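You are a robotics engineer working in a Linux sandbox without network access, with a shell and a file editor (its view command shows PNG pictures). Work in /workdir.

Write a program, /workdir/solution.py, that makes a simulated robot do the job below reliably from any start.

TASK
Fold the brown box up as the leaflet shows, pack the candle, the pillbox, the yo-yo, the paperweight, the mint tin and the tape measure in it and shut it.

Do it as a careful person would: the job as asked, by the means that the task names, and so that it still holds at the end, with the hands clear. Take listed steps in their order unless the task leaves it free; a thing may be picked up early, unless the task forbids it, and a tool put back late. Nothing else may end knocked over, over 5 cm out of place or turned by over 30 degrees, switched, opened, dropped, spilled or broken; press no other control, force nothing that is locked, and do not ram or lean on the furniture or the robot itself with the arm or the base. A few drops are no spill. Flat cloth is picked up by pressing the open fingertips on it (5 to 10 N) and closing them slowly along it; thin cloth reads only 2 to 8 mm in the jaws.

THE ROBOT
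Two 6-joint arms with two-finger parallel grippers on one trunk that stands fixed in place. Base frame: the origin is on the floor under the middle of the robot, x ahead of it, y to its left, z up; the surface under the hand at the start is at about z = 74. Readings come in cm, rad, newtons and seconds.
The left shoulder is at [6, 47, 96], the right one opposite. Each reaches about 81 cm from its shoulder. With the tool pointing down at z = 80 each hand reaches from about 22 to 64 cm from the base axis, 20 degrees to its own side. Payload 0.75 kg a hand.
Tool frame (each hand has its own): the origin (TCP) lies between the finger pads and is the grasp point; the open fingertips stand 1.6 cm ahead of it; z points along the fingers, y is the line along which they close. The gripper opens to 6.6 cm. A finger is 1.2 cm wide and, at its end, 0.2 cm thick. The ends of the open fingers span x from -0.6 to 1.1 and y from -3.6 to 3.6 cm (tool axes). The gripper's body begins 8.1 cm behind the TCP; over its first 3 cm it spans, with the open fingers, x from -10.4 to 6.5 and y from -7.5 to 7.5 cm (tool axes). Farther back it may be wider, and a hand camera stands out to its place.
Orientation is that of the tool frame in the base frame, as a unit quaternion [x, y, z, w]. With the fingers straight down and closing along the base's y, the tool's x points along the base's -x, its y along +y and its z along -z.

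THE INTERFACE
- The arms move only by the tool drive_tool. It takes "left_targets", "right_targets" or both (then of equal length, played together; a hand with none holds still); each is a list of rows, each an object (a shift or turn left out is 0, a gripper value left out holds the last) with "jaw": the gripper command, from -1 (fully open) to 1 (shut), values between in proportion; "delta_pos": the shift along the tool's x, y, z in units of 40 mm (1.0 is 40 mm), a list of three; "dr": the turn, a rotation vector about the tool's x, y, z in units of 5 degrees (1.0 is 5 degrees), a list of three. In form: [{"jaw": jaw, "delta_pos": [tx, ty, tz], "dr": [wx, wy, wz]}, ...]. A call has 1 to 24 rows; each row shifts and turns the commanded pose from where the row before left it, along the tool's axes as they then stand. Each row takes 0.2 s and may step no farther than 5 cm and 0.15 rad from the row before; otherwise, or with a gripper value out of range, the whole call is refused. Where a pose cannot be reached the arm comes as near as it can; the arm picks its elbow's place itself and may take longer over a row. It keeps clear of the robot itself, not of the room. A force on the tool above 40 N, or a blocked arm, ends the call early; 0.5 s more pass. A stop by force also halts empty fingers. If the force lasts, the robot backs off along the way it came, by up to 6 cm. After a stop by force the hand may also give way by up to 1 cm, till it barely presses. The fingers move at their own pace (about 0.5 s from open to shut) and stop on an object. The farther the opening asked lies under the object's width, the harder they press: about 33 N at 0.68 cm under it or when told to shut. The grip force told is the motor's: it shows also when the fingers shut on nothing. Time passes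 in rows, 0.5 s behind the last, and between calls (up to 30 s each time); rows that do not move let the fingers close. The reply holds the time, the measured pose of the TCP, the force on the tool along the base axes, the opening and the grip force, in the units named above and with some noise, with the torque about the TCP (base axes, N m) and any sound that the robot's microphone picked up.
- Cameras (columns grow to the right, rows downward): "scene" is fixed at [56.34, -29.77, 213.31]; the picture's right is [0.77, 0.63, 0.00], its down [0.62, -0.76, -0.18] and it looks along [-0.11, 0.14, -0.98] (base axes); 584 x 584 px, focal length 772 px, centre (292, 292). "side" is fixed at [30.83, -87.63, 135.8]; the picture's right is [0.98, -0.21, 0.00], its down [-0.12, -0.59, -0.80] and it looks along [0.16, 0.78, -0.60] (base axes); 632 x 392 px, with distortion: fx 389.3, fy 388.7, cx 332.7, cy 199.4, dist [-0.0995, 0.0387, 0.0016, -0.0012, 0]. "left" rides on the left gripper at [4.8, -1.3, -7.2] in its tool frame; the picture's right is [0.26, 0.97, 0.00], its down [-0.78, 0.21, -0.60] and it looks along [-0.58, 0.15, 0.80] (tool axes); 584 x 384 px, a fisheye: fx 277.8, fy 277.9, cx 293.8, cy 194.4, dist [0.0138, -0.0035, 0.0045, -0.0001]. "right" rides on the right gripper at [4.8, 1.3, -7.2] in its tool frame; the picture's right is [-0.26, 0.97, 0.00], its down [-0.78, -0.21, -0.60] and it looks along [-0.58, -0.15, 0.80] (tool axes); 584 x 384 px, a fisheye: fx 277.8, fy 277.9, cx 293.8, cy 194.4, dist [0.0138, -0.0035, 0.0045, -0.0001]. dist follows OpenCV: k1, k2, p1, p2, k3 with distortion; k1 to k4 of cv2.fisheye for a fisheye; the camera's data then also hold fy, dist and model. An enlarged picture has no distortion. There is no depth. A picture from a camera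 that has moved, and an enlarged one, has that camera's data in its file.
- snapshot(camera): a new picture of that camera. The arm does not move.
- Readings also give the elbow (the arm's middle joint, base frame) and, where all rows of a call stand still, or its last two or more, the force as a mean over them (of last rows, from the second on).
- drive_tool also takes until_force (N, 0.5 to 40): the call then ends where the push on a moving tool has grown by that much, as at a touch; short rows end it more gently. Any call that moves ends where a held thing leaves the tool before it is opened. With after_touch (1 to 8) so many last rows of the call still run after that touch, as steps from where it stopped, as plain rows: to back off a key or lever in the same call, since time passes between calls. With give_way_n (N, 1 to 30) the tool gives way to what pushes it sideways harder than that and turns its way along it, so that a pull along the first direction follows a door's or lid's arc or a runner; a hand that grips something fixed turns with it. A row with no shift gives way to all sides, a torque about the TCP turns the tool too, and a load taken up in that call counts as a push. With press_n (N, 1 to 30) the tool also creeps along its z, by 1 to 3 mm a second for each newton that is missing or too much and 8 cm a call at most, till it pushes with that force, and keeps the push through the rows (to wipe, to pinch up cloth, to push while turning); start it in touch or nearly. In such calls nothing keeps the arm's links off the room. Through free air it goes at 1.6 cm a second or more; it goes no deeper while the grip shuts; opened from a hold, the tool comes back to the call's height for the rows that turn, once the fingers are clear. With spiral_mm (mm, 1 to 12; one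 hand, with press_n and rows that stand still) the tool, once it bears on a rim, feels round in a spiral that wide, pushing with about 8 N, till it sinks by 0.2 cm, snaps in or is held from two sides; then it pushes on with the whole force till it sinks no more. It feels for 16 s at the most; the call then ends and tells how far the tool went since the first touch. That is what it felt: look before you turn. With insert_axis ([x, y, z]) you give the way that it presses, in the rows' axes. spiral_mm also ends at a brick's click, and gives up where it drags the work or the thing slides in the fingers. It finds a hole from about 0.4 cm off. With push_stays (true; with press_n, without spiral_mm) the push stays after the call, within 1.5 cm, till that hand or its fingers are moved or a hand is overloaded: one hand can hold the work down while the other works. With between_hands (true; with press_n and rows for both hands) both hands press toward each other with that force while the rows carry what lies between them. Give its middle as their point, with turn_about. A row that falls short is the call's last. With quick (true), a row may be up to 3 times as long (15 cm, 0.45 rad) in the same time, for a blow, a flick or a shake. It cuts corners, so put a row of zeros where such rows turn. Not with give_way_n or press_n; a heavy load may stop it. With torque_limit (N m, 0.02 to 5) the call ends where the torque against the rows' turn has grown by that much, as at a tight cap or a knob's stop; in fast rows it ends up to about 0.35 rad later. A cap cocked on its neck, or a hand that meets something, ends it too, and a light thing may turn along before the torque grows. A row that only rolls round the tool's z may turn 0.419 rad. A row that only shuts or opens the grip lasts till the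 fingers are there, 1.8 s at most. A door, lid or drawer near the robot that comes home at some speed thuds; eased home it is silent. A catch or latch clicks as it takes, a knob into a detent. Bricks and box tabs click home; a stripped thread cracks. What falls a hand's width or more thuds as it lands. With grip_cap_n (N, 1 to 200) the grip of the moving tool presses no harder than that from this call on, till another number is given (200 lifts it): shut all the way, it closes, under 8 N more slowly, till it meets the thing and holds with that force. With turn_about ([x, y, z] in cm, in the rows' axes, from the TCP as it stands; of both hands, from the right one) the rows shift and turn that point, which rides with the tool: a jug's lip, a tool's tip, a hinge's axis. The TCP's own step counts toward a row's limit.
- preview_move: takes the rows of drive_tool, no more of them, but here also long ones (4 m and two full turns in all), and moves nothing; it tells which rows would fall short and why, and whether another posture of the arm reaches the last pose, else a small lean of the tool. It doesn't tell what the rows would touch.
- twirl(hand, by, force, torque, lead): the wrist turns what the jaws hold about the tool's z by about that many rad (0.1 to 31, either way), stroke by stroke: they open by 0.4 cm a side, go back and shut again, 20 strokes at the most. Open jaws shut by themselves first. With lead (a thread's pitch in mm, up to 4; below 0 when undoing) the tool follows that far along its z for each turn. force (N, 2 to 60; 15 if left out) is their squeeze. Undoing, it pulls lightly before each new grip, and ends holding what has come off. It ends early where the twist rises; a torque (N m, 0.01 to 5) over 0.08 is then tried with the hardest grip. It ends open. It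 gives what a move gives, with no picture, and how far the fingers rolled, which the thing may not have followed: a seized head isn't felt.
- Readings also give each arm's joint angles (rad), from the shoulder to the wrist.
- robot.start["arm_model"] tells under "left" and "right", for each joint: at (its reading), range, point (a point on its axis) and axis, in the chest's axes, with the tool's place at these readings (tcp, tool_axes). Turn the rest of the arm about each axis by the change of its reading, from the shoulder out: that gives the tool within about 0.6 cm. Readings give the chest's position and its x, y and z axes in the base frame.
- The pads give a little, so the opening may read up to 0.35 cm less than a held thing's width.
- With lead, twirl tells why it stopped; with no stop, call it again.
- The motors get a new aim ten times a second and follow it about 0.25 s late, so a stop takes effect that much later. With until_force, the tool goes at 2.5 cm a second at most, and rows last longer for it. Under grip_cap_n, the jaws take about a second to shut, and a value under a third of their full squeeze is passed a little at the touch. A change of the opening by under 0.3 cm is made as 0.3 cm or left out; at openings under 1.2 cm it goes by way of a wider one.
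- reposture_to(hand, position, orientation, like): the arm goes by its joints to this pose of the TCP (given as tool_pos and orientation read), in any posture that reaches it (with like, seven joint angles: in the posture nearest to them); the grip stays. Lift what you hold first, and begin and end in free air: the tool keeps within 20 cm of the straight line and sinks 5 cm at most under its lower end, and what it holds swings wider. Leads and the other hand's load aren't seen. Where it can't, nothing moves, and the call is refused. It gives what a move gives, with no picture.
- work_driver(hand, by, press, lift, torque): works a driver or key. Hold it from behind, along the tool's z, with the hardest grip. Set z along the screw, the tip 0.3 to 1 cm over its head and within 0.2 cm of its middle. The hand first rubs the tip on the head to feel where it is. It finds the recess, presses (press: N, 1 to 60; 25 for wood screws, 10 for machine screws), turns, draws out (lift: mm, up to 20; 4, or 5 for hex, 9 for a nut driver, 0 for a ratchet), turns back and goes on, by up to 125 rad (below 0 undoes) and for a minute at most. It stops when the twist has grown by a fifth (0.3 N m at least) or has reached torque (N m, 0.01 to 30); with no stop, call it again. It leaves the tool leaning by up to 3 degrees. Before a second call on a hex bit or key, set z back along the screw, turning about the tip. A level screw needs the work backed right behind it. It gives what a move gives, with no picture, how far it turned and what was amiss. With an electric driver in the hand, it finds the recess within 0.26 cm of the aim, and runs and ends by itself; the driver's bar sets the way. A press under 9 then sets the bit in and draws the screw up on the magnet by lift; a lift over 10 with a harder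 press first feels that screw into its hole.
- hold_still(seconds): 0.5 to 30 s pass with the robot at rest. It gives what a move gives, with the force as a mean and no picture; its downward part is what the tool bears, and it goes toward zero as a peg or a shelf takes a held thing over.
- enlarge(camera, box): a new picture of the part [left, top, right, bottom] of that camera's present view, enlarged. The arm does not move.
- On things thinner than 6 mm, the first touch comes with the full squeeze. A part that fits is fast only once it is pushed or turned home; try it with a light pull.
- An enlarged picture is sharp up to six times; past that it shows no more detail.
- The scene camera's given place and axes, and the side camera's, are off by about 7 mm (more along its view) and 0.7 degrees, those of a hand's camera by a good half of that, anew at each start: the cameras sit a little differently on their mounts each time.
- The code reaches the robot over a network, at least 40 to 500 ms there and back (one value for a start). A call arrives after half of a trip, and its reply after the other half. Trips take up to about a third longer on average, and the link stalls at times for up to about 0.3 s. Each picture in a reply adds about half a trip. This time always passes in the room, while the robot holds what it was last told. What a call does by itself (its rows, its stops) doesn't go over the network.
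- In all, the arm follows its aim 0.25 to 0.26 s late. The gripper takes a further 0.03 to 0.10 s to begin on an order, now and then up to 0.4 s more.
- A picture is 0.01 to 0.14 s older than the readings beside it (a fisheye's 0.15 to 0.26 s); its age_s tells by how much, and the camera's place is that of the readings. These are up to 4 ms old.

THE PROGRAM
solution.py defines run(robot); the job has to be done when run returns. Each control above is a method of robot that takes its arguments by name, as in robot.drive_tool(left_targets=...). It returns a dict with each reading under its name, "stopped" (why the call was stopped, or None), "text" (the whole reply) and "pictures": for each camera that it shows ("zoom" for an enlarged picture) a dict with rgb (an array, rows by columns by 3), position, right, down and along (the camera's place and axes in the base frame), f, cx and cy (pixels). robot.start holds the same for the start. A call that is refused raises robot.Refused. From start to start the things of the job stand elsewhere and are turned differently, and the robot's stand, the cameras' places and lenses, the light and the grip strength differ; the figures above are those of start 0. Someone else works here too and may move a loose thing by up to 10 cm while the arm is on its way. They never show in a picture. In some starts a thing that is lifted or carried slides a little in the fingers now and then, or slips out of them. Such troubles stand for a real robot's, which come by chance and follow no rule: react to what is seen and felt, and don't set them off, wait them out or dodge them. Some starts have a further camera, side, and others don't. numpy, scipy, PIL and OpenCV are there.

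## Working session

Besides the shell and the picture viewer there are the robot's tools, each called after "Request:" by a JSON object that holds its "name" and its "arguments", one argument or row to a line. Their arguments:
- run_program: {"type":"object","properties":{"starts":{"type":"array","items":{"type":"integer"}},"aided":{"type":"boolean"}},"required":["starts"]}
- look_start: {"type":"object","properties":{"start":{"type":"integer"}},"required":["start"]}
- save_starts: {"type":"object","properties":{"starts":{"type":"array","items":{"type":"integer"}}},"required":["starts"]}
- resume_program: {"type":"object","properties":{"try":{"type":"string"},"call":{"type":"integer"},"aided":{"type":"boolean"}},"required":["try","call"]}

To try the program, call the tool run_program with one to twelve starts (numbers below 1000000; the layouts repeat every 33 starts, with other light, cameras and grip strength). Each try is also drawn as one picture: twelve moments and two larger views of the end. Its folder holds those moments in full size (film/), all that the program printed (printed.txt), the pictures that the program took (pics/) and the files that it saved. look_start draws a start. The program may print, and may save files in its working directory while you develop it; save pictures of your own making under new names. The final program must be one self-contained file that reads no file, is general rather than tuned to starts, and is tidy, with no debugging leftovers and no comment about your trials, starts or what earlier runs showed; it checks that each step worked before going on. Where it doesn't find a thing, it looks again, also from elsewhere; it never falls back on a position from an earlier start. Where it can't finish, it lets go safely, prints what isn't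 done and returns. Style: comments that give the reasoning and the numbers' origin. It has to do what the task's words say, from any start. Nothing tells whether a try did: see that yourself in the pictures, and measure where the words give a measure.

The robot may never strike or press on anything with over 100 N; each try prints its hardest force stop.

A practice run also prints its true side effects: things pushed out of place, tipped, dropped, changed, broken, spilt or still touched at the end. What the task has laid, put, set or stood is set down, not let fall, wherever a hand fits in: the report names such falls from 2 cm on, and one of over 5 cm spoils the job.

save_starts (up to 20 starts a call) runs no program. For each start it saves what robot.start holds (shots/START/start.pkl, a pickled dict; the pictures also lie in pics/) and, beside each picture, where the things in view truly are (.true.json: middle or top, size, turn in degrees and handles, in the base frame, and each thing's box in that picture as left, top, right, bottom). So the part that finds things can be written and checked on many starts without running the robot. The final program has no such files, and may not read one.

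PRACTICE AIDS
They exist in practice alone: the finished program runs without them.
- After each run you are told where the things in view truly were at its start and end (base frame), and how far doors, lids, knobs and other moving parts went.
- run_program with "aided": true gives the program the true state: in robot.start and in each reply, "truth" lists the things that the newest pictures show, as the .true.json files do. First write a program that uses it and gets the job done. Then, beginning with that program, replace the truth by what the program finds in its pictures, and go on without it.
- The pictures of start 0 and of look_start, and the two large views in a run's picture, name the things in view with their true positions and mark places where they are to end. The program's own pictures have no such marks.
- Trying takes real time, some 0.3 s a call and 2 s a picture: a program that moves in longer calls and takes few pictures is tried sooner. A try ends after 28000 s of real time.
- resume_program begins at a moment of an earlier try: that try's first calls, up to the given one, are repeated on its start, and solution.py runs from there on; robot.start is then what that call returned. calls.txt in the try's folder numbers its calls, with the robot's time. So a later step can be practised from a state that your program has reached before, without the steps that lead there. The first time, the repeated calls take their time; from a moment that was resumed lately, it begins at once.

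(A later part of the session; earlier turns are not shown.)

```bash
cd /workdir; cat s/i_job.py; cat s/f_room.py
```

```text
# ------------------------------------------------------------------------------------------------- the job

# Calibration views in the blank's frame: fingertips (x, y, z), turn about the vertical, lean toward -y and +x.
VIEWS = {"right": [(-5, 0, 17, 0, 0, 0), (-3, -5, 11, -69, 0, 0), (3, 5, 10, -34, 23, 11),
                   (1, -3, 10, 69, 17, -17), (5, 7, 11, 126, -6, 23), (-5, 7, 9, 57, -17, 11),
                   (-5, -10, 9, 11, 11, -23), (7, -5, 9, 137, 23, 0)],
         "left": [(-3, 21, 17, 0, 0, -11), (-1, 17, 11, -57, 11, -17), (1, 11, 11, -34, 23, -29),
                  (-3, 19, 10, -126, 17, -6), (-1, 9, 11, -92, 6, -34), (-7, 15, 10, 34, -6, -23),
                  (3, 19, 10, 69, 23, -17), (5, 17, 10, -137, 29, -17)]}


def view_poses(hand):
    return [hand_at(vec(x, y, z), -UP, Y, WIDE).turned(spin(np.radians([b, -a, 0])) @ turn(UP, heading), vec(x, y, z))
            for x, y, z, heading, a, b in VIEWS[hand]]


def parking_places(hand, target):
    """Poses close to the shoulder and high over the table, from which the hand's camera looks at the target."""
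    places = [shoulder(hand) + turn(UP, SIDE[hand] * heading) @ vec(out, 0, -4)
              for heading in range(-45, 76, 15) for out in (27, 33)]
    toward = [unit((target - tips) * (1, 1, 0)) for tips in places]
    return [hand_at(tips, way * sin(32) - UP * cos(32), np.cross(UP, way), WIDE) for tips, way in zip(places, toward)]


class Job:
    def __init__(self, robot):
        self.rig = Rig(robot)
        self.right, self.left = self.rig.arms
        self.arms = {arm.hand: arm for arm in self.rig.arms}
        self.whole = Camera(robot.start["pictures"]["scene"], self.rig.bodies())    # kept at its true pose
        self.given_R = self.whole.R
        self.box = Box((42, -15, TABLE), 0)
        self.room, self.overviews, self.sightings = None, [], []
        self.steps = [Fold("far side", 78, 66, 155), Fold("near side", 78, 66, 155),
                      Ear("near", "front"), Ear("near", "back"), Ear("far", "back"), Ear("far", "front"),
                      Fold("wall top", 24, 18, 58), RaiseFront(), RollFront(),
                      Fold("far wing", 90, 82, 172), Fold("near wing", 90, 82, 172), Fold("tuck", 63, 55, 128),
                      BackEars(), RaiseBack(), Pack(), Shut()]

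    # ---- seeing

    def scene(self, points=None):
        """A scene picture at the camera's true pose: all of it, or enlarged round the points."""
        camera = self.rig.picture("scene", self.room, None if points is None else self.whole.frame_round(points))
        return camera.placed(self.whole.p, self.whole.R @ self.given_R.T @ camera.R)

    def hand_view(self, arm):
        camera = self.rig.picture(arm.hand, self.room)
        given = Pose(camera.p, camera.R)
        return camera.placed(*true_camera(arm.hand, arm.joints(), given, arm.zero, arm.mount)[:2]), given

    def surround(self, spare):
        edges = self.box.edges()[::8]
        return np.concatenate([edges + spare * k for k in (X, -X, Y, -Y)])

    def other(self, arm):
        return self.left if arm is self.right else self.right

    def park(self, arm, points, kept_free, watching=False):
        """Take a hand to where it hides none of the points and keeps out of the balls `kept_free`."""
        def cost(pose):
            q = arm.solve(pose)
            body, room = body_of(arm.hand, q), (self.room.ease if self.room else ease)(arm.hand, pose.p, pose.R)
            blocked = gap_between(arm.sweep(pose), self.other(arm).body()) < 0
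            return (30 * hidden_by(body, self.whole.p, points).mean() + 5 * (room < 0) + 20 * blocked
                    + max(10 - gap_between(body, kept_free), 0) + abs(q - arm.joints())[:3].sum() / 4
                    + watching * np.linalg.norm(pose.p - self.box.origin) / 40)

        place = min(parking_places(arm.hand, points.mean(0)), key=cost)
        if np.linalg.norm(place.p - arm.goal.p) > 1:
            arm.unload()
            arm.cap = 200
            arm.travel(place, self.headroom())

    def clear_view(self, points, watching=None):
        """Take the hands up and out of the scene camera's view of these points; one may be wanted to watch."""
        for arm in sorted(self.rig.arms, key=lambda k: k is watching):
            if arm is watching or not arm.is_up() or hidden_by(arm.body(), self.whole.p, points).any():
                self.park(arm, points, self.other(arm).body(), arm is watching)

    def travel(self, arm, pose):
        """Take a hand to `pose`; the other arm makes way unless it is at work."""
        other, sweep = self.other(arm), arm.sweep(pose)
        if other.is_up() and gap_between(sweep, other.body()) < 6:
            self.park(other, self.surround(1), sweep)
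        arm.unload()
        arm.cap = 200
        arm.travel(pose, self.headroom())

    def headroom(self):
        return max(self.box.edges()[:, 2].max() - TABLE + 4, 9)

    def look(self, hinges=(), earlier=None):
        """Find the box and the angles of its creases anew; `hinges` may have changed a lot.

        Where the picture belies the shape that a step should have left, the `earlier` one is tried as well."""
        for attempt, box in enumerate([self.box, earlier or self.box] * 2):
            if not self.guarded(lambda: self.clear_view(self.surround(1 + 5 * attempt), self.right)):
                continue
            for arm in self.rig.arms:
                arm.regain_step()
            if attempt:
                self.box = find_box(self.scene(), box, np.arange(-45, 46, 3))[0]
            fit = read_box(self.scene(self.surround(4)), self.hand_view(self.right)[0], self.box, hinges)
            # The lid may reach out of the camera's view, but the enlargement must not have cut off more than that.
            framed, in_view = (k.shows(k.project(fit.box.edges())).mean() for k in (fit.camera, self.whole))
            if fit.share > 0.6 and framed > 0.9 * max(in_view, 0.5):
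                self.box = fit.box
                return
        raise Unfinished("the box is not to be seen")

    def box_has_moved(self):
        """Check, past the arms, whether somebody has moved the box while they were on their way."""
        fit = place_box(self.scene(self.surround(10)), self.box)
        moved = fit.share > 0.5 and np.linalg.norm(fit.box.edges() - self.box.edges(), axis=1).mean() > 0.6
        if moved:
            self.box = fit.box
        return moved

    def glance(self):
        if self.box_has_moved():
            raise Snag("the box has moved")

    def support(self, point):
        """Height of the surface that a thing stands on there."""
        if self.box.holds(point):
            return TABLE + CARD
        return TABLE + BOARD_TOP * (self.room.grid.look_up(self.room.off_board, point) < 0)

    def open_to_search(self, view, things):
        """The cells of a view that lie on the table, clear of the baskets and of the things that are found."""
        points = view.grid.points(TABLE + THING_TOP + 1)
        apart = [np.linalg.norm((points - thing.foot)[..., :2], axis=-1) > 2.4 for thing in things.values()]
        return np.logical_and.reduce(apart + [self.room.clearance(points) > 1, self.room.support(points) > 0])

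    def find_things(self):
        """The things by name. Those that the first picture misses are sought farther, then from the hands,
        and at last as having fallen over."""
        floor = self.box.point(np.array([(x, y, 0) for x in (-10, 10) for y in (-9, 9)]))
        places = np.r_[floor[:, :2], self.room.grid.xy[self.room.off_board < 0]]
        things, views, missing = {}, [], KINDS
        for spare, arm in ((5, None), (16, None), (16, self.left), (16, self.right)):
            low, high = places.min(0) - spare, places.max(0) + spare
            region = Grid(low + 4, high - 2, 3).points(TABLE + 2).reshape(-1, 3)
            self.clear_view(region, arm)
            views.append(TopView(self.hand_view(arm)[0] if arm else self.scene(region), low, high, TABLE + 2.6))
            for name, thing in views[-1].find(missing, self.open_to_search(views[-1], things), self.support).items():
                # From a slant the foot of a thing that is known can pass for the top of one that is missing.
                if all(np.linalg.norm(thing.foot - other.foot) > 3.5 for other in things.values()):
                    things[name] = thing
            missing = [kind for kind in KINDS if kind.name not in things]
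            if not missing:
                break
        for kind in missing:
            props = np.concatenate([self.box.edges()] + [thing.rim() for thing in things.values()])
            foot = views[1].find_fallen(kind, self.open_to_search(views[1], things), self.support, props)[0].foot
            near = Grid(foot[:2] - 6, foot[:2] + 6, 2).points(TABLE + 2).reshape(-1, 3)
            self.clear_view(near)
            view = TopView(self.scene(near), foot[:2] - 7, foot[:2] + 7, TABLE + 2.6)
            thing, score = view.find_fallen(kind, self.open_to_search(view, things), self.support, props)
            if score > 0.6:        # the things score 0.85 or more, stray edges up to 0.55
                things[kind.name] = thing
        return things

    def find_blank(self):
        """Find the blank, and from its outline the true pose of the scene camera."""
        for attempt in range(4):
            self.overviews.append(self.scene() if attempt else self.whole)
            self.box, score = find_box(self.overviews[-1], self.box, np.arange(-180, 180, 3))
            anywhere = Grid((25, -55), (60, 25), 5).points(TABLE).reshape(-1, 3)
            self.clear_view(self.surround(3) if score > 1 else anywhere)
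            self.overviews.append(self.scene())
            self.box = find_box(self.overviews[-1], self.box, np.arange(-180, 180, 3))[0]
            camera = self.scene(self.surround(4))
            fit = fit_edges(camera, self.box, (16, 10, 6, 4, 3, 2, 2), box_play=(2, 3), camera_play=(1.0, 0.7))
            if fit.share > 0.7:
                self.box = fit.box
                self.whole = self.whole.placed(fit.camera.p, fit.camera.R @ camera.R.T @ self.whole.R)
                self.blank = self.box
                return
        raise Unfinished("the blank is not to be seen")

    def map_room(self):
        self.room = Room([camera.placed(self.whole.p, self.whole.R) for camera in self.overviews], self.blank)

    def survey(self):
        """Map the table; where the arms have hidden a part of it in every picture, they make way."""
        self.find_blank()
        self.map_room()
        for _ in range(2):
            if len(self.room.hidden) > 5:
                self.clear_view(self.room.hidden)
                self.overviews.append(self.scene())
                self.map_room()
        if self.room.off_board.min() > -3:
            raise Unfinished("the board with the things is not to be seen")

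    def calibrate(self, arm):
        """Look at the blank from many sides to learn where the hand truly is."""
        views = view_poses(arm.hand)
        for k in range(2 * len(views)):
            seen = sum(sighting.hand == arm.hand for sighting in self.sightings)
            if k >= len(views) and seen >= 6:
                break
            pose = eased(arm.hand, self.world(views[k % len(views)].shifted(3 * UP * (k // len(views)))), spare=1)
            if self.room.ease(arm.hand, pose.p, pose.R) < 0:
                continue
            self.travel(arm, pose)
            arm.settle(0.1, 1)
            camera, given = self.hand_view(arm)
            if self.box_has_moved():
                self.look()
                continue
            fit = fit_edges(camera, self.box, (40, 30, 20, 14, 9, 6, 4, 3, 3), camera_play=(1, 4))
            if fit.count >= 40 and fit.share > 0.75:
                self.sightings.append(sighting_of(arm.hand, arm.joints(), given, fit))
                self.put_right(calibrate(self.rig.arms, self.sightings, self.box.origin))
        if sum(sighting.hand == arm.hand for sighting in self.sightings) < 4:
            raise Unfinished(f"the {arm.hand} hand's camera does not find the blank")

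    def put_right(self, change):
        self.sightings = [seen._replace(found=change(seen.found)) for seen in self.sightings]
        self.whole = self.whole.placed(*change(Pose(self.whole.p, self.whole.R))[:2])
        self.box, self.blank = (box.put(change(Pose(box.origin, box.R))) for box in (self.box, self.blank))

    # ---- working

    def world(self, pose):
        return self.box.world(pose)

    def way(self, need):
        return best_way(self.room, self.box, need)

    def hover(self, arm, pose, rise=7.0, glance=True):
        """Bring a hand over a pose of the box frame."""
        self.travel(arm, eased(arm.hand, self.world(pose).shifted(rise * UP), spare=-0.25))
        if glance:
            self.glance()

    def guarded(self, work):
        """Returns whether the work ran through; if a move ends early, both hands let go and back off."""
        try:
            work()
            return True
        except Snag as snag:
            print(f"Stopped ({snag}); looking again.")
            for arm in self.rig.arms:
                self.room.caution += 1.0 * (not arm.in_step)
                arm.back_off()
            return False

    def attempt(self, work, hinges=()):
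        before = self.box
        self.guarded(work)
        self.look(hinges, before)

    def needs_of(self, steps):
        edges = self.box.local(self.box.edges())
        return [need for step in steps for need in step.needs(self.box)] + [
            InView(edges[EDGE_PANEL == NAMES.index(hinge)]) for step in steps for hinge in step.hinges]

    def make_room(self, needs, later):
        for _ in range(3):
            carry = Carry(self.room, self.box)
            place = better_place(self.room, self.box, needs, later, carry)
            if place is None:
                return
            self.attempt(lambda: carry.run(self, place))

    def work_through(self, step, later):
        self.room.caution = 0.0
        for _ in range(step.tries):
            if step.done(self):
                return
            self.make_room(self.needs_of([step]), self.needs_of(later))
            self.attempt(lambda: step.run(self), step.hinges)
        if not (step.done(self) or step.will_do(self)):
            raise Unfinished(f"{step.name} does not take")

    def prepare(self):
        self.survey()
        self.calibrate(self.right)
        self.look()
        sides = self.steps[:2]
        # The left hand is calibrated about where it will work, over the blank's front.
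        self.make_room([Need("left", {0: [hand_at(vec(-2, 14, 3), -UP, Y)]})], self.needs_of(sides))
        self.calibrate(self.left)
        self.map_room()
        self.look()
        # The handier side goes first; once it stands, the blank is easily carried by it.
        here = place_of(self.room, self.box)
        self.steps[:2] = sorted(sides, key=lambda step: -min(here.suit(step.needs(self.box))[0], 1.5))

    def run(self):
        try:
            self.prepare()
            while self.steps:
                self.work_through(self.steps[0], self.steps[1:3])
                self.steps.pop(0)
        except (Unfinished, Snag, self.rig.robot.Refused) as trouble:
            print(f"Giving up: {trouble}. Not done: {', '.join(step.name for step in self.steps)}.")
            for arm in self.rig.arms:
                arm.back_off()


def run(robot):
    Job(robot).run()


# ------------------------------------------------------------------------------------------ the table's map

CARD_WARMTH = 0.46      # how much warmer card is than the grey table, under any light
BOARD_TOP, THING_TOP, BASKET_TOP = 0.9, 3.6, 7.6       # heights over the table


def neutral_of(view, seen):
    """Warmth and lightness of the table, the commonest bright and colourless surface in a view."""
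    warm, light = warmth(view)[seen], lightness(view)[seen]
    plain = (abs(warm) < 0.25) & (light > np.percentile(light, 35))
    counts, edges = np.histogram(warm[plain], 25, (-0.25, 0.25))
    common = plain & (abs(warm - edges[counts.argmax()] - 0.01) < 0.03)
    return np.median(warm[common]), np.median(light[common])


def find_box(camera, box, turns):
    """Slide the box's silhouette over the card-coloured parts of the table, turned by each of `turns`."""
    grid = Grid((0, -90), (90, 45), 0.5)
    view, seen = grid.view(camera, TABLE), ~camera.misses(grid.points(TABLE))
    neutral, table_light = neutral_of(view, seen)
    card = np.clip((warmth(view) - neutral) / CARD_WARMTH * 2 - 1, -1, 1)
    card[~seen | ((card < 0) & (lightness(view) < table_light - 0.7))] = 0      # the robot hides what lies there
    patch = Grid(box.origin[:2] - 40, box.origin[:2] + 40.1, grid.cell)
    shape = box.cast(camera.p, unit(patch.points(TABLE) - camera.p))[1] >= 0
    rim = morph(shape, cv2.MORPH_DILATE, 4) & ~shape
    # The rim weighs as much as the shape, so a stretch of wooden floor scores nothing.
    template = (shape / shape.sum() - rim / rim.sum()).astype(np.float32)
    best = (-np.inf,)
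    for angle in turns:
        turned = cv2.warpAffine(template, cv2.getRotationMatrix2D((80, 80), -float(angle), 1), (161, 161))
        score = cv2.filter2D(card.astype(np.float32), -1, turned, borderType=cv2.BORDER_CONSTANT)
        cell = np.unravel_index(score.argmax(), score.shape)
        best = max(best, (score[cell], *grid.xy[cell], angle))
    score, x, y, angle = best
    return box.moved((x, y, TABLE), (box.yaw + angle + 180) % 360 - 180), score


def parts_of(mask):
    """The connected parts of a mask, largest first."""
    count, labels, stats, _ = cv2.connectedComponentsWithStats(mask.astype(np.uint8))
    return [labels == k for k in sorted(range(1, count), key=lambda k: -stats[k, cv2.CC_STAT_AREA])]


def filled(shape, corners):
    return cv2.fillPoly(np.zeros(shape, np.uint8), [np.round(corners).astype(np.int32)], 1) > 0


def points_of(mask):
    return cv2.findNonZero(mask.astype(np.uint8))


class Room:
    """Where the table ends and how high the things on it stand."""
    LEVELS = vec(0, 1.6, 4.2, 6.2, 8.3, 11, 15, 20)

    def __init__(self, cameras, blank):
        """The pictures differ in where the arms stand; the brightest of them shows each spot."""
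        self.caution = 0.0      # room that is asked on top, after a move was refused
        grid = self.grid = Grid((5, -85), (90, 65), 0.4)
        views = np.array([grid.view(camera, TABLE) for camera in cameras])
        behind = np.array([camera.misses(grid.points(TABLE)) for camera in cameras])
        brightest = (np.array([blur(lightness(view), 2) for view in views]) - 9 * behind).argmax(0)
        view, seen = np.take_along_axis(views, brightest[None, ..., None], 0)[0], ~behind.all(0)
        self.in_view = -grid.distance_to(cameras[0].shows(cameras[0].project(grid.points(TABLE))))
        self.neutral, self.light = neutral_of(view, seen)
        warm, light = blur(warmth(view), 1) - self.neutral, lightness(view) - self.light
        on_blank = morph(panel_under(blank.local(grid.points(TABLE))[..., :2]) >= 0, cv2.MORPH_DILATE, 5)

        # The board is dark blue throughout, unlike the shaded folds of a light blue cloth.
        blue = [part for part in parts_of(morph(seen & (warm < -0.25), cv2.MORPH_CLOSE, 1))
                if np.percentile(light[part], 90) < -0.12]
        board = filled(seen.shape, cv2.boxPoints(cv2.minAreaRect(points_of(blue[0])))) if blue else seen & False
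        self.off_board = grid.distance_to(board)
        open_ground = morph(seen, cv2.MORPH_ERODE, 2) & ~on_blank & (self.off_board > 1.5)

        # The table's near edge is the line that best parts its grey from the wooden floor and the robot's stand.
        near = open_ground & (abs(grid.xy[..., 1]) < 45) & (grid.xy[..., 0] < 55)
        votes, lines = np.where((abs(warm) < 0.12) & (light > -0.45), 1, -1)[near], []
        for heading in range(-70, 71, 2):
            inward = vec(cos(heading), sin(heading))
            below, marks = np.histogram(grid.xy[near] @ inward, np.arange(0, 40, grid.cell), weights=votes)
            lines.append((np.cumsum(below).min() + votes[grid.xy[near] @ inward < 0].sum(),
                          marks[np.cumsum(below).argmin() + 1], *inward))
        self.edge = vec(*min(lines)[1:])
        in_reach = (abs(grid.xy - (48, -5)) < (22, 55)).all(-1) & (self.in_view > 0) & (self.support(grid.xy) > 2)
        self.hidden = grid.points(TABLE)[in_reach & ~seen][::12]

        # Leaflet and baskets are cream-coloured, a little warmer than the table even where that is shaded.
        standing = open_ground & (abs(warm) > 0.055) & (self.support(grid.xy) > 2)
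        self.height = np.select([self.off_board < -1.8, board], [THING_TOP, BOARD_TOP], 0.0)
        brown = morph(warm > 0.2, cv2.MORPH_OPEN, 2)
        for part in parts_of(morph(morph(standing, cv2.MORPH_OPEN, 1), cv2.MORPH_CLOSE, 2)):
            if part.sum() * grid.cell ** 2 > 25:
                part = filled(part.shape, cv2.convexHull(points_of(part)))
                if len(parts_of(part & brown)) > 4:
                    # The leaflet, known by its many drawings, leans back: it rises by 1.3 cm a cm at most.
                    self.height[part] = (1 + 1.3 * grid.cell * np.cumsum(part, axis=1))[part]
                else:
                    self.height[morph(part, cv2.MORPH_DILATE, 3)] = BASKET_TOP
        self.clear = np.array([grid.distance_to(self.height > max(level - 0.6, 0)) for level in self.LEVELS])

    def support(self, points):
        """How far inside the table's edge the points lie."""
        return points[..., :2] @ self.edge[1:] - self.edge[0]

    def clearance(self, points):
        """Level distance from each point to the nearest thing that stands as high."""
        level = np.clip(np.searchsorted(self.LEVELS, points[..., 2] - TABLE, "right") - 1, 0, None)
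        cells = np.clip(np.round(self.grid.cells(points)), 0, vec(*self.height.shape[::-1]) - 1).astype(int)
        return self.clear[level, cells[..., 1], cells[..., 0]]

    def ease(self, hand, p, R):
        return np.minimum(ease(hand, p, R), self.clearance(outline_of(p, R)).min(-1) - 0.8) - self.caution


class Need(NamedTuple):
    """What a step asks of one arm: any one of the ways, each a few key poses in the box frame."""
    hand: str
    ways: dict

    def room_at(self, places):
        return np.max([places.ease(self.hand, poses) for poses in self.ways.values()], 0)


class InView(NamedTuple):
    """What a step asks of the scene camera: to see most of these points of the box frame."""
    points: np.ndarray

    def room_at(self, places):
        """A lack counts for little, since a good view is not worth a cramped arm."""
        inside = places.room.grid.look_up(places.room.in_view, places.points(self.points))
        return np.maximum(np.median(inside, 1) - 1.5, -0.4)


class Places:
    """Many places for the box, judged all at once."""

    def __init__(self, room, origins, yaws):
        self.room, self.origins, self.yaws = room, origins, yaws
        self.R = turn(UP, yaws)

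    def points(self, local):
        return self.origins[:, None] + local @ np.swapaxes(self.R, 1, 2)

    def only(self, chosen):
        return Places(self.room, self.origins[chosen], self.yaws[chosen])

    def footing(self, box):
        """Room round the box; its floor and side walls have to lie on the table."""
        clear = self.room.clearance(self.points(box.local(box.edges()[::4]))).min(1) - 0.6
        reach = HALF_WIDTH + (4.2 if box.angles["near side"] < 50 else 0)
        feet = [(-reach, 0, 0)] + [(-9, y, 0) for y in (-8, 8)] + [(-7, -26, 0)]
        return np.minimum(clear, self.room.support(self.points(np.array(feet))).min(1))

    def ease(self, hand, poses):
        p = self.points(np.array([pose.p for pose in poses]))
        R = self.R[:, None] @ np.array([pose.R for pose in poses])
        return np.fmin(self.room.ease(hand, p, R).min(1), wrist_ease(inverse(hand, p, R)))

    def suit(self, needs):
        return np.min([np.full(len(self.yaws), 9.0)] + [need.room_at(self) for need in needs], 0)


def place_of(room, box):
    return Places(room, box.origin[None], vec(box.yaw))


def best_way(room, box, need):
    """The first way that has room enough, or else the roomiest."""
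    here = place_of(room, box)
    return max(need.ways, key=lambda way: min(here.ease(need.hand, need.ways[way])[0], 0.5))


def better_place(room, box, needs, later, carry):
    """Where to move the box for `needs`, with an eye on `later`; None if it is as well off where it is."""
    here = place_of(room, box)
    now = min(here.suit(needs)[0], here.footing(box)[0] + 1)
    if now >= 0:
        return None
    yaws = np.arange(-60, 36, 4.0) if carry.turns else box.yaw
    x, y, yaw = (k.ravel() for k in np.meshgrid(np.arange(26, 50.0), np.arange(-38, -4.0), yaws))
    places = Places(room, np.c_[x, y, np.full_like(x, TABLE)], yaw)
    least = min(here.footing(box)[0], 0.3) - 0.3
    for share in (1, 0.75, 0.5, 0.25):      # the way there has to be as free as the place itself
        on_the_way = Places(room, box.origin + (places.origins - box.origin) * share,
                            box.yaw + (places.yaws - box.yaw) * share)
        places = places.only(on_the_way.footing(box) >= least)
        if not len(places.yaws):
            return None
    suit = np.minimum(places.suit(needs + [carry.need]), places.footing(box) + 1)
    trip = np.linalg.norm(places.origins - box.origin, axis=1) + abs(places.yaws - box.yaw) / 4
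    best = np.argmax(np.minimum(suit, 1.5) + 0.3 * np.clip(places.suit(later), -4, 1) - 0.02 * trip)
    return box.moved(places.origins[best], places.yaws[best]) if suit[best] > now + 0.3 else None
```

```bash
cd /workdir; cat w/t39.py; cat w/dev.py; ls runs | tail -30
```

```text
exec(open("/workdir/w/ld2.py").read())
rows=[]
for d in sorted(sum((glob.glob(f'/workdir/runs/{k}_start*') for k in sys.argv[1:]),[])):
    n=int(d.split('start')[-1]); T=start(n%33)[1]['brown box']; out=open(d+'/out.txt').read()
    m=re.search(r'look \d+ t\d+ \[\s*(\S+)\s+(\S+)\s*\]',out)
    if not m: continue
    err=vec(float(m[1]),float(m[2]))-T['centre'][:2]
    tr=[l for l in open(d+'/trace.txt') if l[0].isdigit()]; steps=[(int(a),b) for a,b in re.findall(r'STEP (\d+) (.*)',out)]
    res=[]
    for i,l in enumerate(tr):
        a=l.split()
        m=re.search(r'\[([^\]]*)\] e \[([^\]]*)\] F \[([^\]]*)\] p(\d+) w([\d.]+)/([\d.]+) f([\d.]+)',l)
        if a[2]=='r' and a[3]=='2' and float(m[5])==0 and int(m[4])>10 and float(m[6])>4.3 and float(re.search(r' w([\d.]+)/',tr[i-1])[1])>5.5:
            st=[b for k,b in steps if k<=int(a[0])][-1]; e=np.array(m[2].split(),float); k=1
            while k<6 and float(re.search(r'/([\d.]+) f',tr[i+k])[1])>float(m[6])-.9 and ' p0 ' not in tr[i+k]: k+=1
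            res.append((''.join(w[0] for w in st.split()[2:]),e[2],k-1,float(m[6])))
    z=re.findall(r'cal right (\d+) (\[.*?\])',out)[0]
    print(n,err.round(1),z[0],'|',' '.join(f'{a}{b:.2f}:{c}' for a,b,c,w in res if a!='wt'))


# =============================================================== DEV
import pickle, builtins, traceback, time, os
np.set_printoptions(precision=2, suppress=True, linewidth=200)
_log = open('out.txt', 'w')
def print(*a): builtins.print(*a, file=_log, flush=True)
def tname(h): return 'brown box ' + h.replace('far', 'left').replace('near', 'right').replace('wing', 'lid wing').replace('tuck', 'lid flap')
def short(h): return {'front wall': 'F', 'wall top': 'T', 'inner wall': 'I', 'back wall': 'B', 'lid': 'L', 'tuck': 'K'}.get(h) or ''.join(w[0] for w in h.split())
_call = Rig.call
def call(self, control, **k):
    r = _call(self, control, **k); self.n = getattr(self, 'n', 0) + 1
    if 'truth' in r:
        self.newest = {x['name'] for x in r['truth']}; self.truth = {**getattr(self, 'truth', {}), **{x['name']: x for x in r['truth']}}
    if control == 'drive_tool' and r.get('stopped'): print('   STOP', self.n, r['stopped'][11:70]); builtins.print('STOP', r['stopped'], file=_trace)
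    if 'out of reach' in r['text']: print('   ', self.n, [l[:200] for l in r['text'].split('\n') if 'out of reach' in l])
    for l in re.findall(r'heard:.*', r['text']): print('   ', self.n, l[:80])
    return r
Rig.call = call
_trace = open('trace.txt', 'w'); JOB = []
def extra(arm, b, goal):
    T = getattr(arm.rig, 'truth', None); st = getattr(JOB[0], 'step', None)
    if not T or 'brown box' not in T: return []
    h = st.hinges[-1] if st and st.hinges else 'lid'
    return ['r', (np.degrees(rotation_vector(arm.pose().R @ goal.R.T)) @ b.R).round(1), 'box', b.local(vec(*T['brown box']['centre']))[:2].round(1), T['brown box'].get('tilt'), T.get(tname(h), {}).get('now')]
_send = Arm.send
def send(self, rows, quick):
    goal = self.goal
    try: return _send(self, rows, quick)
    finally:
        b = JOB[0].box; builtins.print(self.rig.n, f'{self.rig.reply["time_s"]:.0f}', self.hand[0], len(rows), 'Q' * quick, b.local(goal.tips), 'e', (self.pose().tips - goal.tips) @ b.R, 'F', vec(*self.read('ft_force')).round(), f'p{np.linalg.norm(self.push):.0f} w{self.opening:.1f}/{self.read("width")} f{self.read("finger_force")}',
            *extra(self, b, goal), 'way', self.way.round().astype(int), 't', self.trim.round(1), file=_trace, flush=True)
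Arm.send = send
_pic = Rig.picture
def picture(self, camera, room, part=None):
    c = _pic(self, camera, room, part); c.raw = dict(next(iter(self.reply['pictures'].values()))); c.name = camera; return c
Rig.picture = picture
def keep(c): return dict(raw=c.raw, p=c.p, R=c.R, bodies=c.bodies, name=c.name)
def plain(b): return (b.origin, b.yaw, dict(b.angles))
ARM = ('zero', 'mount', 'way', 'trim', 'aimed', 'push', 'opening', 'cap', 'cap_sent', 'in_step')
class Dev(Job):
    def __init__(self, robot):
        JOB.append(self); self.k = 0; self.tb = None; self.data = None
        if not RESUME:
            super().__init__(robot); self.whole.raw = robot.start['pictures']['scene']; self.whole.name = 'scene'; self.rig.n = 0
            self.rig.truth = {x['name']: x for x in robot.start.get('truth', [])}; return
        s = pickle.load(open('/workdir/runs/' + RESUME, 'rb')); robot.start['pictures'] = {'scene': s['whole']['raw']}
        super().__init__(robot); cam = lambda d: Camera(d['raw'], d['bodies']).placed(d['p'], d['R'])
        self.whole = cam(s['whole']); self.whole.raw = s['whole']['raw']; self.whole.name = 'scene'
        self.box, self.blank = Box(*s['box']), Box(*s['blank']); self.tb = s['tb']; self.saved = s['overviews']
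        self.overviews = [cam(d) for d in s['overviews']]; self.map_room()
        names = [k.name for k in self.steps]; self.steps = self.steps[[k[:7] if s['step'][:7] == 'packing' or FROM else k for k in names].index(FROM[:7] or (s['step'][:7] if s['step'][:7] == 'packing' else s['step'])):]
        self.rig.n, self.rig.truth, self.rig.clicks = s['n'], s['truth'], s['clicks']
        for h, a in self.arms.items():
            a.__dict__.update(s[h][0]); a.sent, a.goal = Pose(*s[h][1]), Pose(*s[h][2])
    def mark(self, step):
        s = dict(whole=keep(self.whole), box=plain(self.box), blank=plain(self.blank), tb=self.tb, step=step.name, n=self.rig.n, truth=self.rig.truth, clicks=self.rig.clicks,
                 overviews=self.saved if RESUME else [keep(c) for c in self.overviews])
        for h, a in self.arms.items(): s[h] = ({k: getattr(a, k) for k in ARM}, tuple(a.sent), tuple(a.goal))
        pickle.dump(s, open(f'state_{self.rig.n}.pkl', 'wb'))
    def true_box(self):
        T = self.rig.truth; t = T['brown box']; b = Box((*t['centre'][:2], TABLE), t['yaw'] % 360 - 180, {h: T.get(tname(h), {}).get('now', 0) for h in HINGES})
        if tname('lid') in T:
            p = b.local(vec(*T[tname('lid')]['pivot'])); a = np.degrees(np.arctan2(p[2] - .15, -8.65 - p[1])); b.angles['back wall'] = a if a > 4 else 0
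        return b
    def store(self, kind, c, **more):
        self.k += 1
        pickle.dump(dict(kind=kind, cam=keep(c), box=plain(self.box), truth=self.rig.truth, newest=getattr(self.rig, 'newest', None), n=self.rig.n, tb=self.tb, **more), open(f'd{self.k:03d}_{kind}.pkl', 'wb'))
    def scene(self, points=None):
        self.last = super().scene(points); return self.last
    def hand_view(self, arm):
        r = super().hand_view(arm); self.slant = r[0]; return r
    def look(self, hinges=(), earlier=None):
        before = plain(self.box)
        try: super().look(hinges, earlier)
        finally: self.store('look', self.last, before=before, hinges=hinges, slant=keep(self.slant))
        A = self.box.angles; t = self.true_box() if self.rig.truth else None
        fr = lambda h: t and tname('lid' if h == 'back wall' else h) in self.rig.newest
        off = lambda h: fr(h) and abs(t.angles[h] - A[h]) > 3
        print(f'  look {self.rig.n} t{self.rig.reply["time_s"]:.0f}', self.box.origin[:2].round(1), round(self.box.yaw), *(['err', np.r_[self.box.origin[:2] - t.origin[:2], self.box.yaw - t.yaw].round(1)] if t and VERBOSE else []),
              ' '.join(f'{short(h)}{A[h]:.0f}' + (f'/{t.angles[h]:.0f}' if fr(h) else '') for h in HINGES if h in hinges or abs(A[h] - before[2][h]) > 3 or off(h)))
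    def box_has_moved(self):
        b = self.box; m = super().box_has_moved()
        if m: print('   glance', self.rig.n, (self.box.origin - b.origin)[:2], self.box.yaw - b.yaw); self.store('glance', self.last)
        return m
    def find_things(self):
        self.mark(self.step); F = super().find_things(); self.store('things', self.last); T = self.rig.truth
        print('  things', ' '.join(f'{k.name[:4]}' + ('?' if k.name not in F else (str(self.box.local(F[k.name].foot)[:2].round(1)) if self.box.holds(F[k.name].foot) or VERBOSE > 1 else '') + (f' e{e:.1f}' if (e := np.linalg.norm(F[k.name].foot[:2] - T[k.name]['centre'][:2]) if k.name in T else 0) > .6 else '')) for k in KINDS))
        return F
    def note(self, text):
        if text == 'none': return
        if text[:4] == 'lift': return print(text[4:])
        if not self.rig.truth: return
        c = self.rig.picture('scene', None, self.whole.frame_round(self.box.point(vec(0, 3, 5) + np.array([[-12, -10, 0], [12, 10, 0], [-12, 10, 0], [12, -10, 0]])))); t = self.true_box()
        print('    ', text, ' '.join(f'{short(h)}{t.angles[h]:.0f}' for h in HINGES if tname(h) in self.rig.newest or h == 'back wall'), self.box.local(t.origin)[:2].round(1), 'tilt', self.rig.truth['brown box'].get('tilt'),
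              'err', (self.right.pose().p - self.right.goal.p).round(1), self.box.local(self.left.pose().tips).round(1))
    def calibrate(self, arm):
        super().calibrate(arm); print('cal', arm.hand, len(self.sightings), np.degrees(arm.zero), arm.mount[:3], 't', self.rig.reply['time_s'])
    def survey(self):
        super().survey(); r = self.room
        print('survey', len(self.overviews), 'board', round((r.off_board < 0).sum() * .16), r.grid.xy[r.off_board < 0].mean(0).round(), 'hidden', len(r.hidden), r.hidden.mean(0)[:2].round() if len(r.hidden) else '', 't', self.rig.reply['time_s'])
        if UNTIL == 'survey': self.mark(self.steps[0]); raise SystemExit
    def prepare(self):
        if not RESUME: super().prepare()
        self.begun = True
    def way(self, need):
        w = super().way(need); e = place_of(self.room, self.box).ease(need.hand, need.ways[w])[0]
        if e < .4 or w != next(iter(need.ways)): print('   way', need.hand[0], w, round(e, 1))
        return w
    def work_through(self, step, later):
        self.mark(step); print('STEP', self.rig.n, step.name)
        if UNTIL and step.name.startswith(UNTIL): raise SystemExit
        self.snags = 0; self.step = step
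        if RESUME and FROM[:8] == 'packing+' and isinstance(step, Pack): step.set_in = {k.name for k in KINDS[:int(FROM[8:] or 6)]}
        super().work_through(step, later)
    def attempt(self, work, hinges=()):
        def w():
            try: work()
            except Snag:
                self.snags = getattr(self, 'snags', 0) + 1
                if self.snags > (6 if isinstance(getattr(self, 'step', 0), Pack) else 2) and VERBOSE == 2: print(traceback.format_exc()[-500:]); raise SystemExit
                raise
        super().attempt(w, hinges)
_carry = Carry.run
def carry_run(self, job, place): print('  carry to', place.origin[:2], place.yaw); _carry(self, job, place)
Carry.run = carry_run
_take = Pack.take
def take(self, job, thing, move):
    R = move.pick.R; print('  move', job.rig.n, thing.kind.name, move.hand, thing.foot[:2].round(1), '->', move.put.tips[:2].round(1), 'pitch', round(np.degrees(np.arccos(min(-R[2, 2], 1)))), 'packs' * move.packs)
    try: m = _take(self, job, thing, move)
    finally: job.store('hand', job.slant, thing=(thing.kind.name, thing.foot, thing.heading))
    print('     seen', (m.pick.p - move.pick.p)[:2], 'w', job.arms[move.hand].read('width')); return m
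Pack.take = take
_slide = Pack.slide
def slide(job, a, b): print('  slide', job.rig.n, job.box.local(a.tips).round(1), job.box.local(b.tips).round(1)); _slide(job, a, b)
Pack.slide = staticmethod(slide)
def run(robot):
    try: Dev(robot).run()
    except SystemExit: pass
    except Exception: print(traceback.format_exc()[-900:])
def front_note(job, text, save=False):
    c = job.rig.picture('scene', None, job.whole.frame_round(job.box.point(np.array([[-10, 7, 2], [10, 10, 5.]])), 2)); T = job.rig.truth
    print('    ', text, ' '.join(f'{short(h)}{T[tname(h)]["now"]:.0f}' for h in HINGES if tname(h) in job.rig.newest), 'w', job.left.read('width'), job.left.read('finger_force'), 'tips', job.box.local(job.left.pose().tips), 'box', job.box.local(vec(*T['brown box']['centre'])))
_through = RollFront.through
def through(self, job, rows, pitch, push, x=-2.0):
    _through(self, job, rows, pitch, push, x)
    if VERBOSE > 2 and job.rig.truth and rows: front_note(job, f'thru {rows[-1][0]:.1f},{rows[-1][1]:.1f}')
RollFront.through = through
_grip = Arm.grip
def grip(self, opening, cap=200):
    w = _grip(self, opening, cap)
    if VERBOSE > 2 and self.hand == 'left' and self.rig.truth and isinstance(getattr(JOB[0], 'step', 0), RollFront): front_note(JOB[0], 'grip')
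    return w
Arm.grip = grip
102_start141
102_start143
102_start144
102_start146
102_start147
102_start150
102_start151
103_start107
103_start130
103_start150
103_start151
103_start28
103_start3
104_start152
104_start153
104_start154
104_start155
104_start156
104_start157
104_start158
104_start159
104_start160
104_start176
104_start183
104_start184
105_start152
106_start152
107_start152
108_start152
109_start152
```

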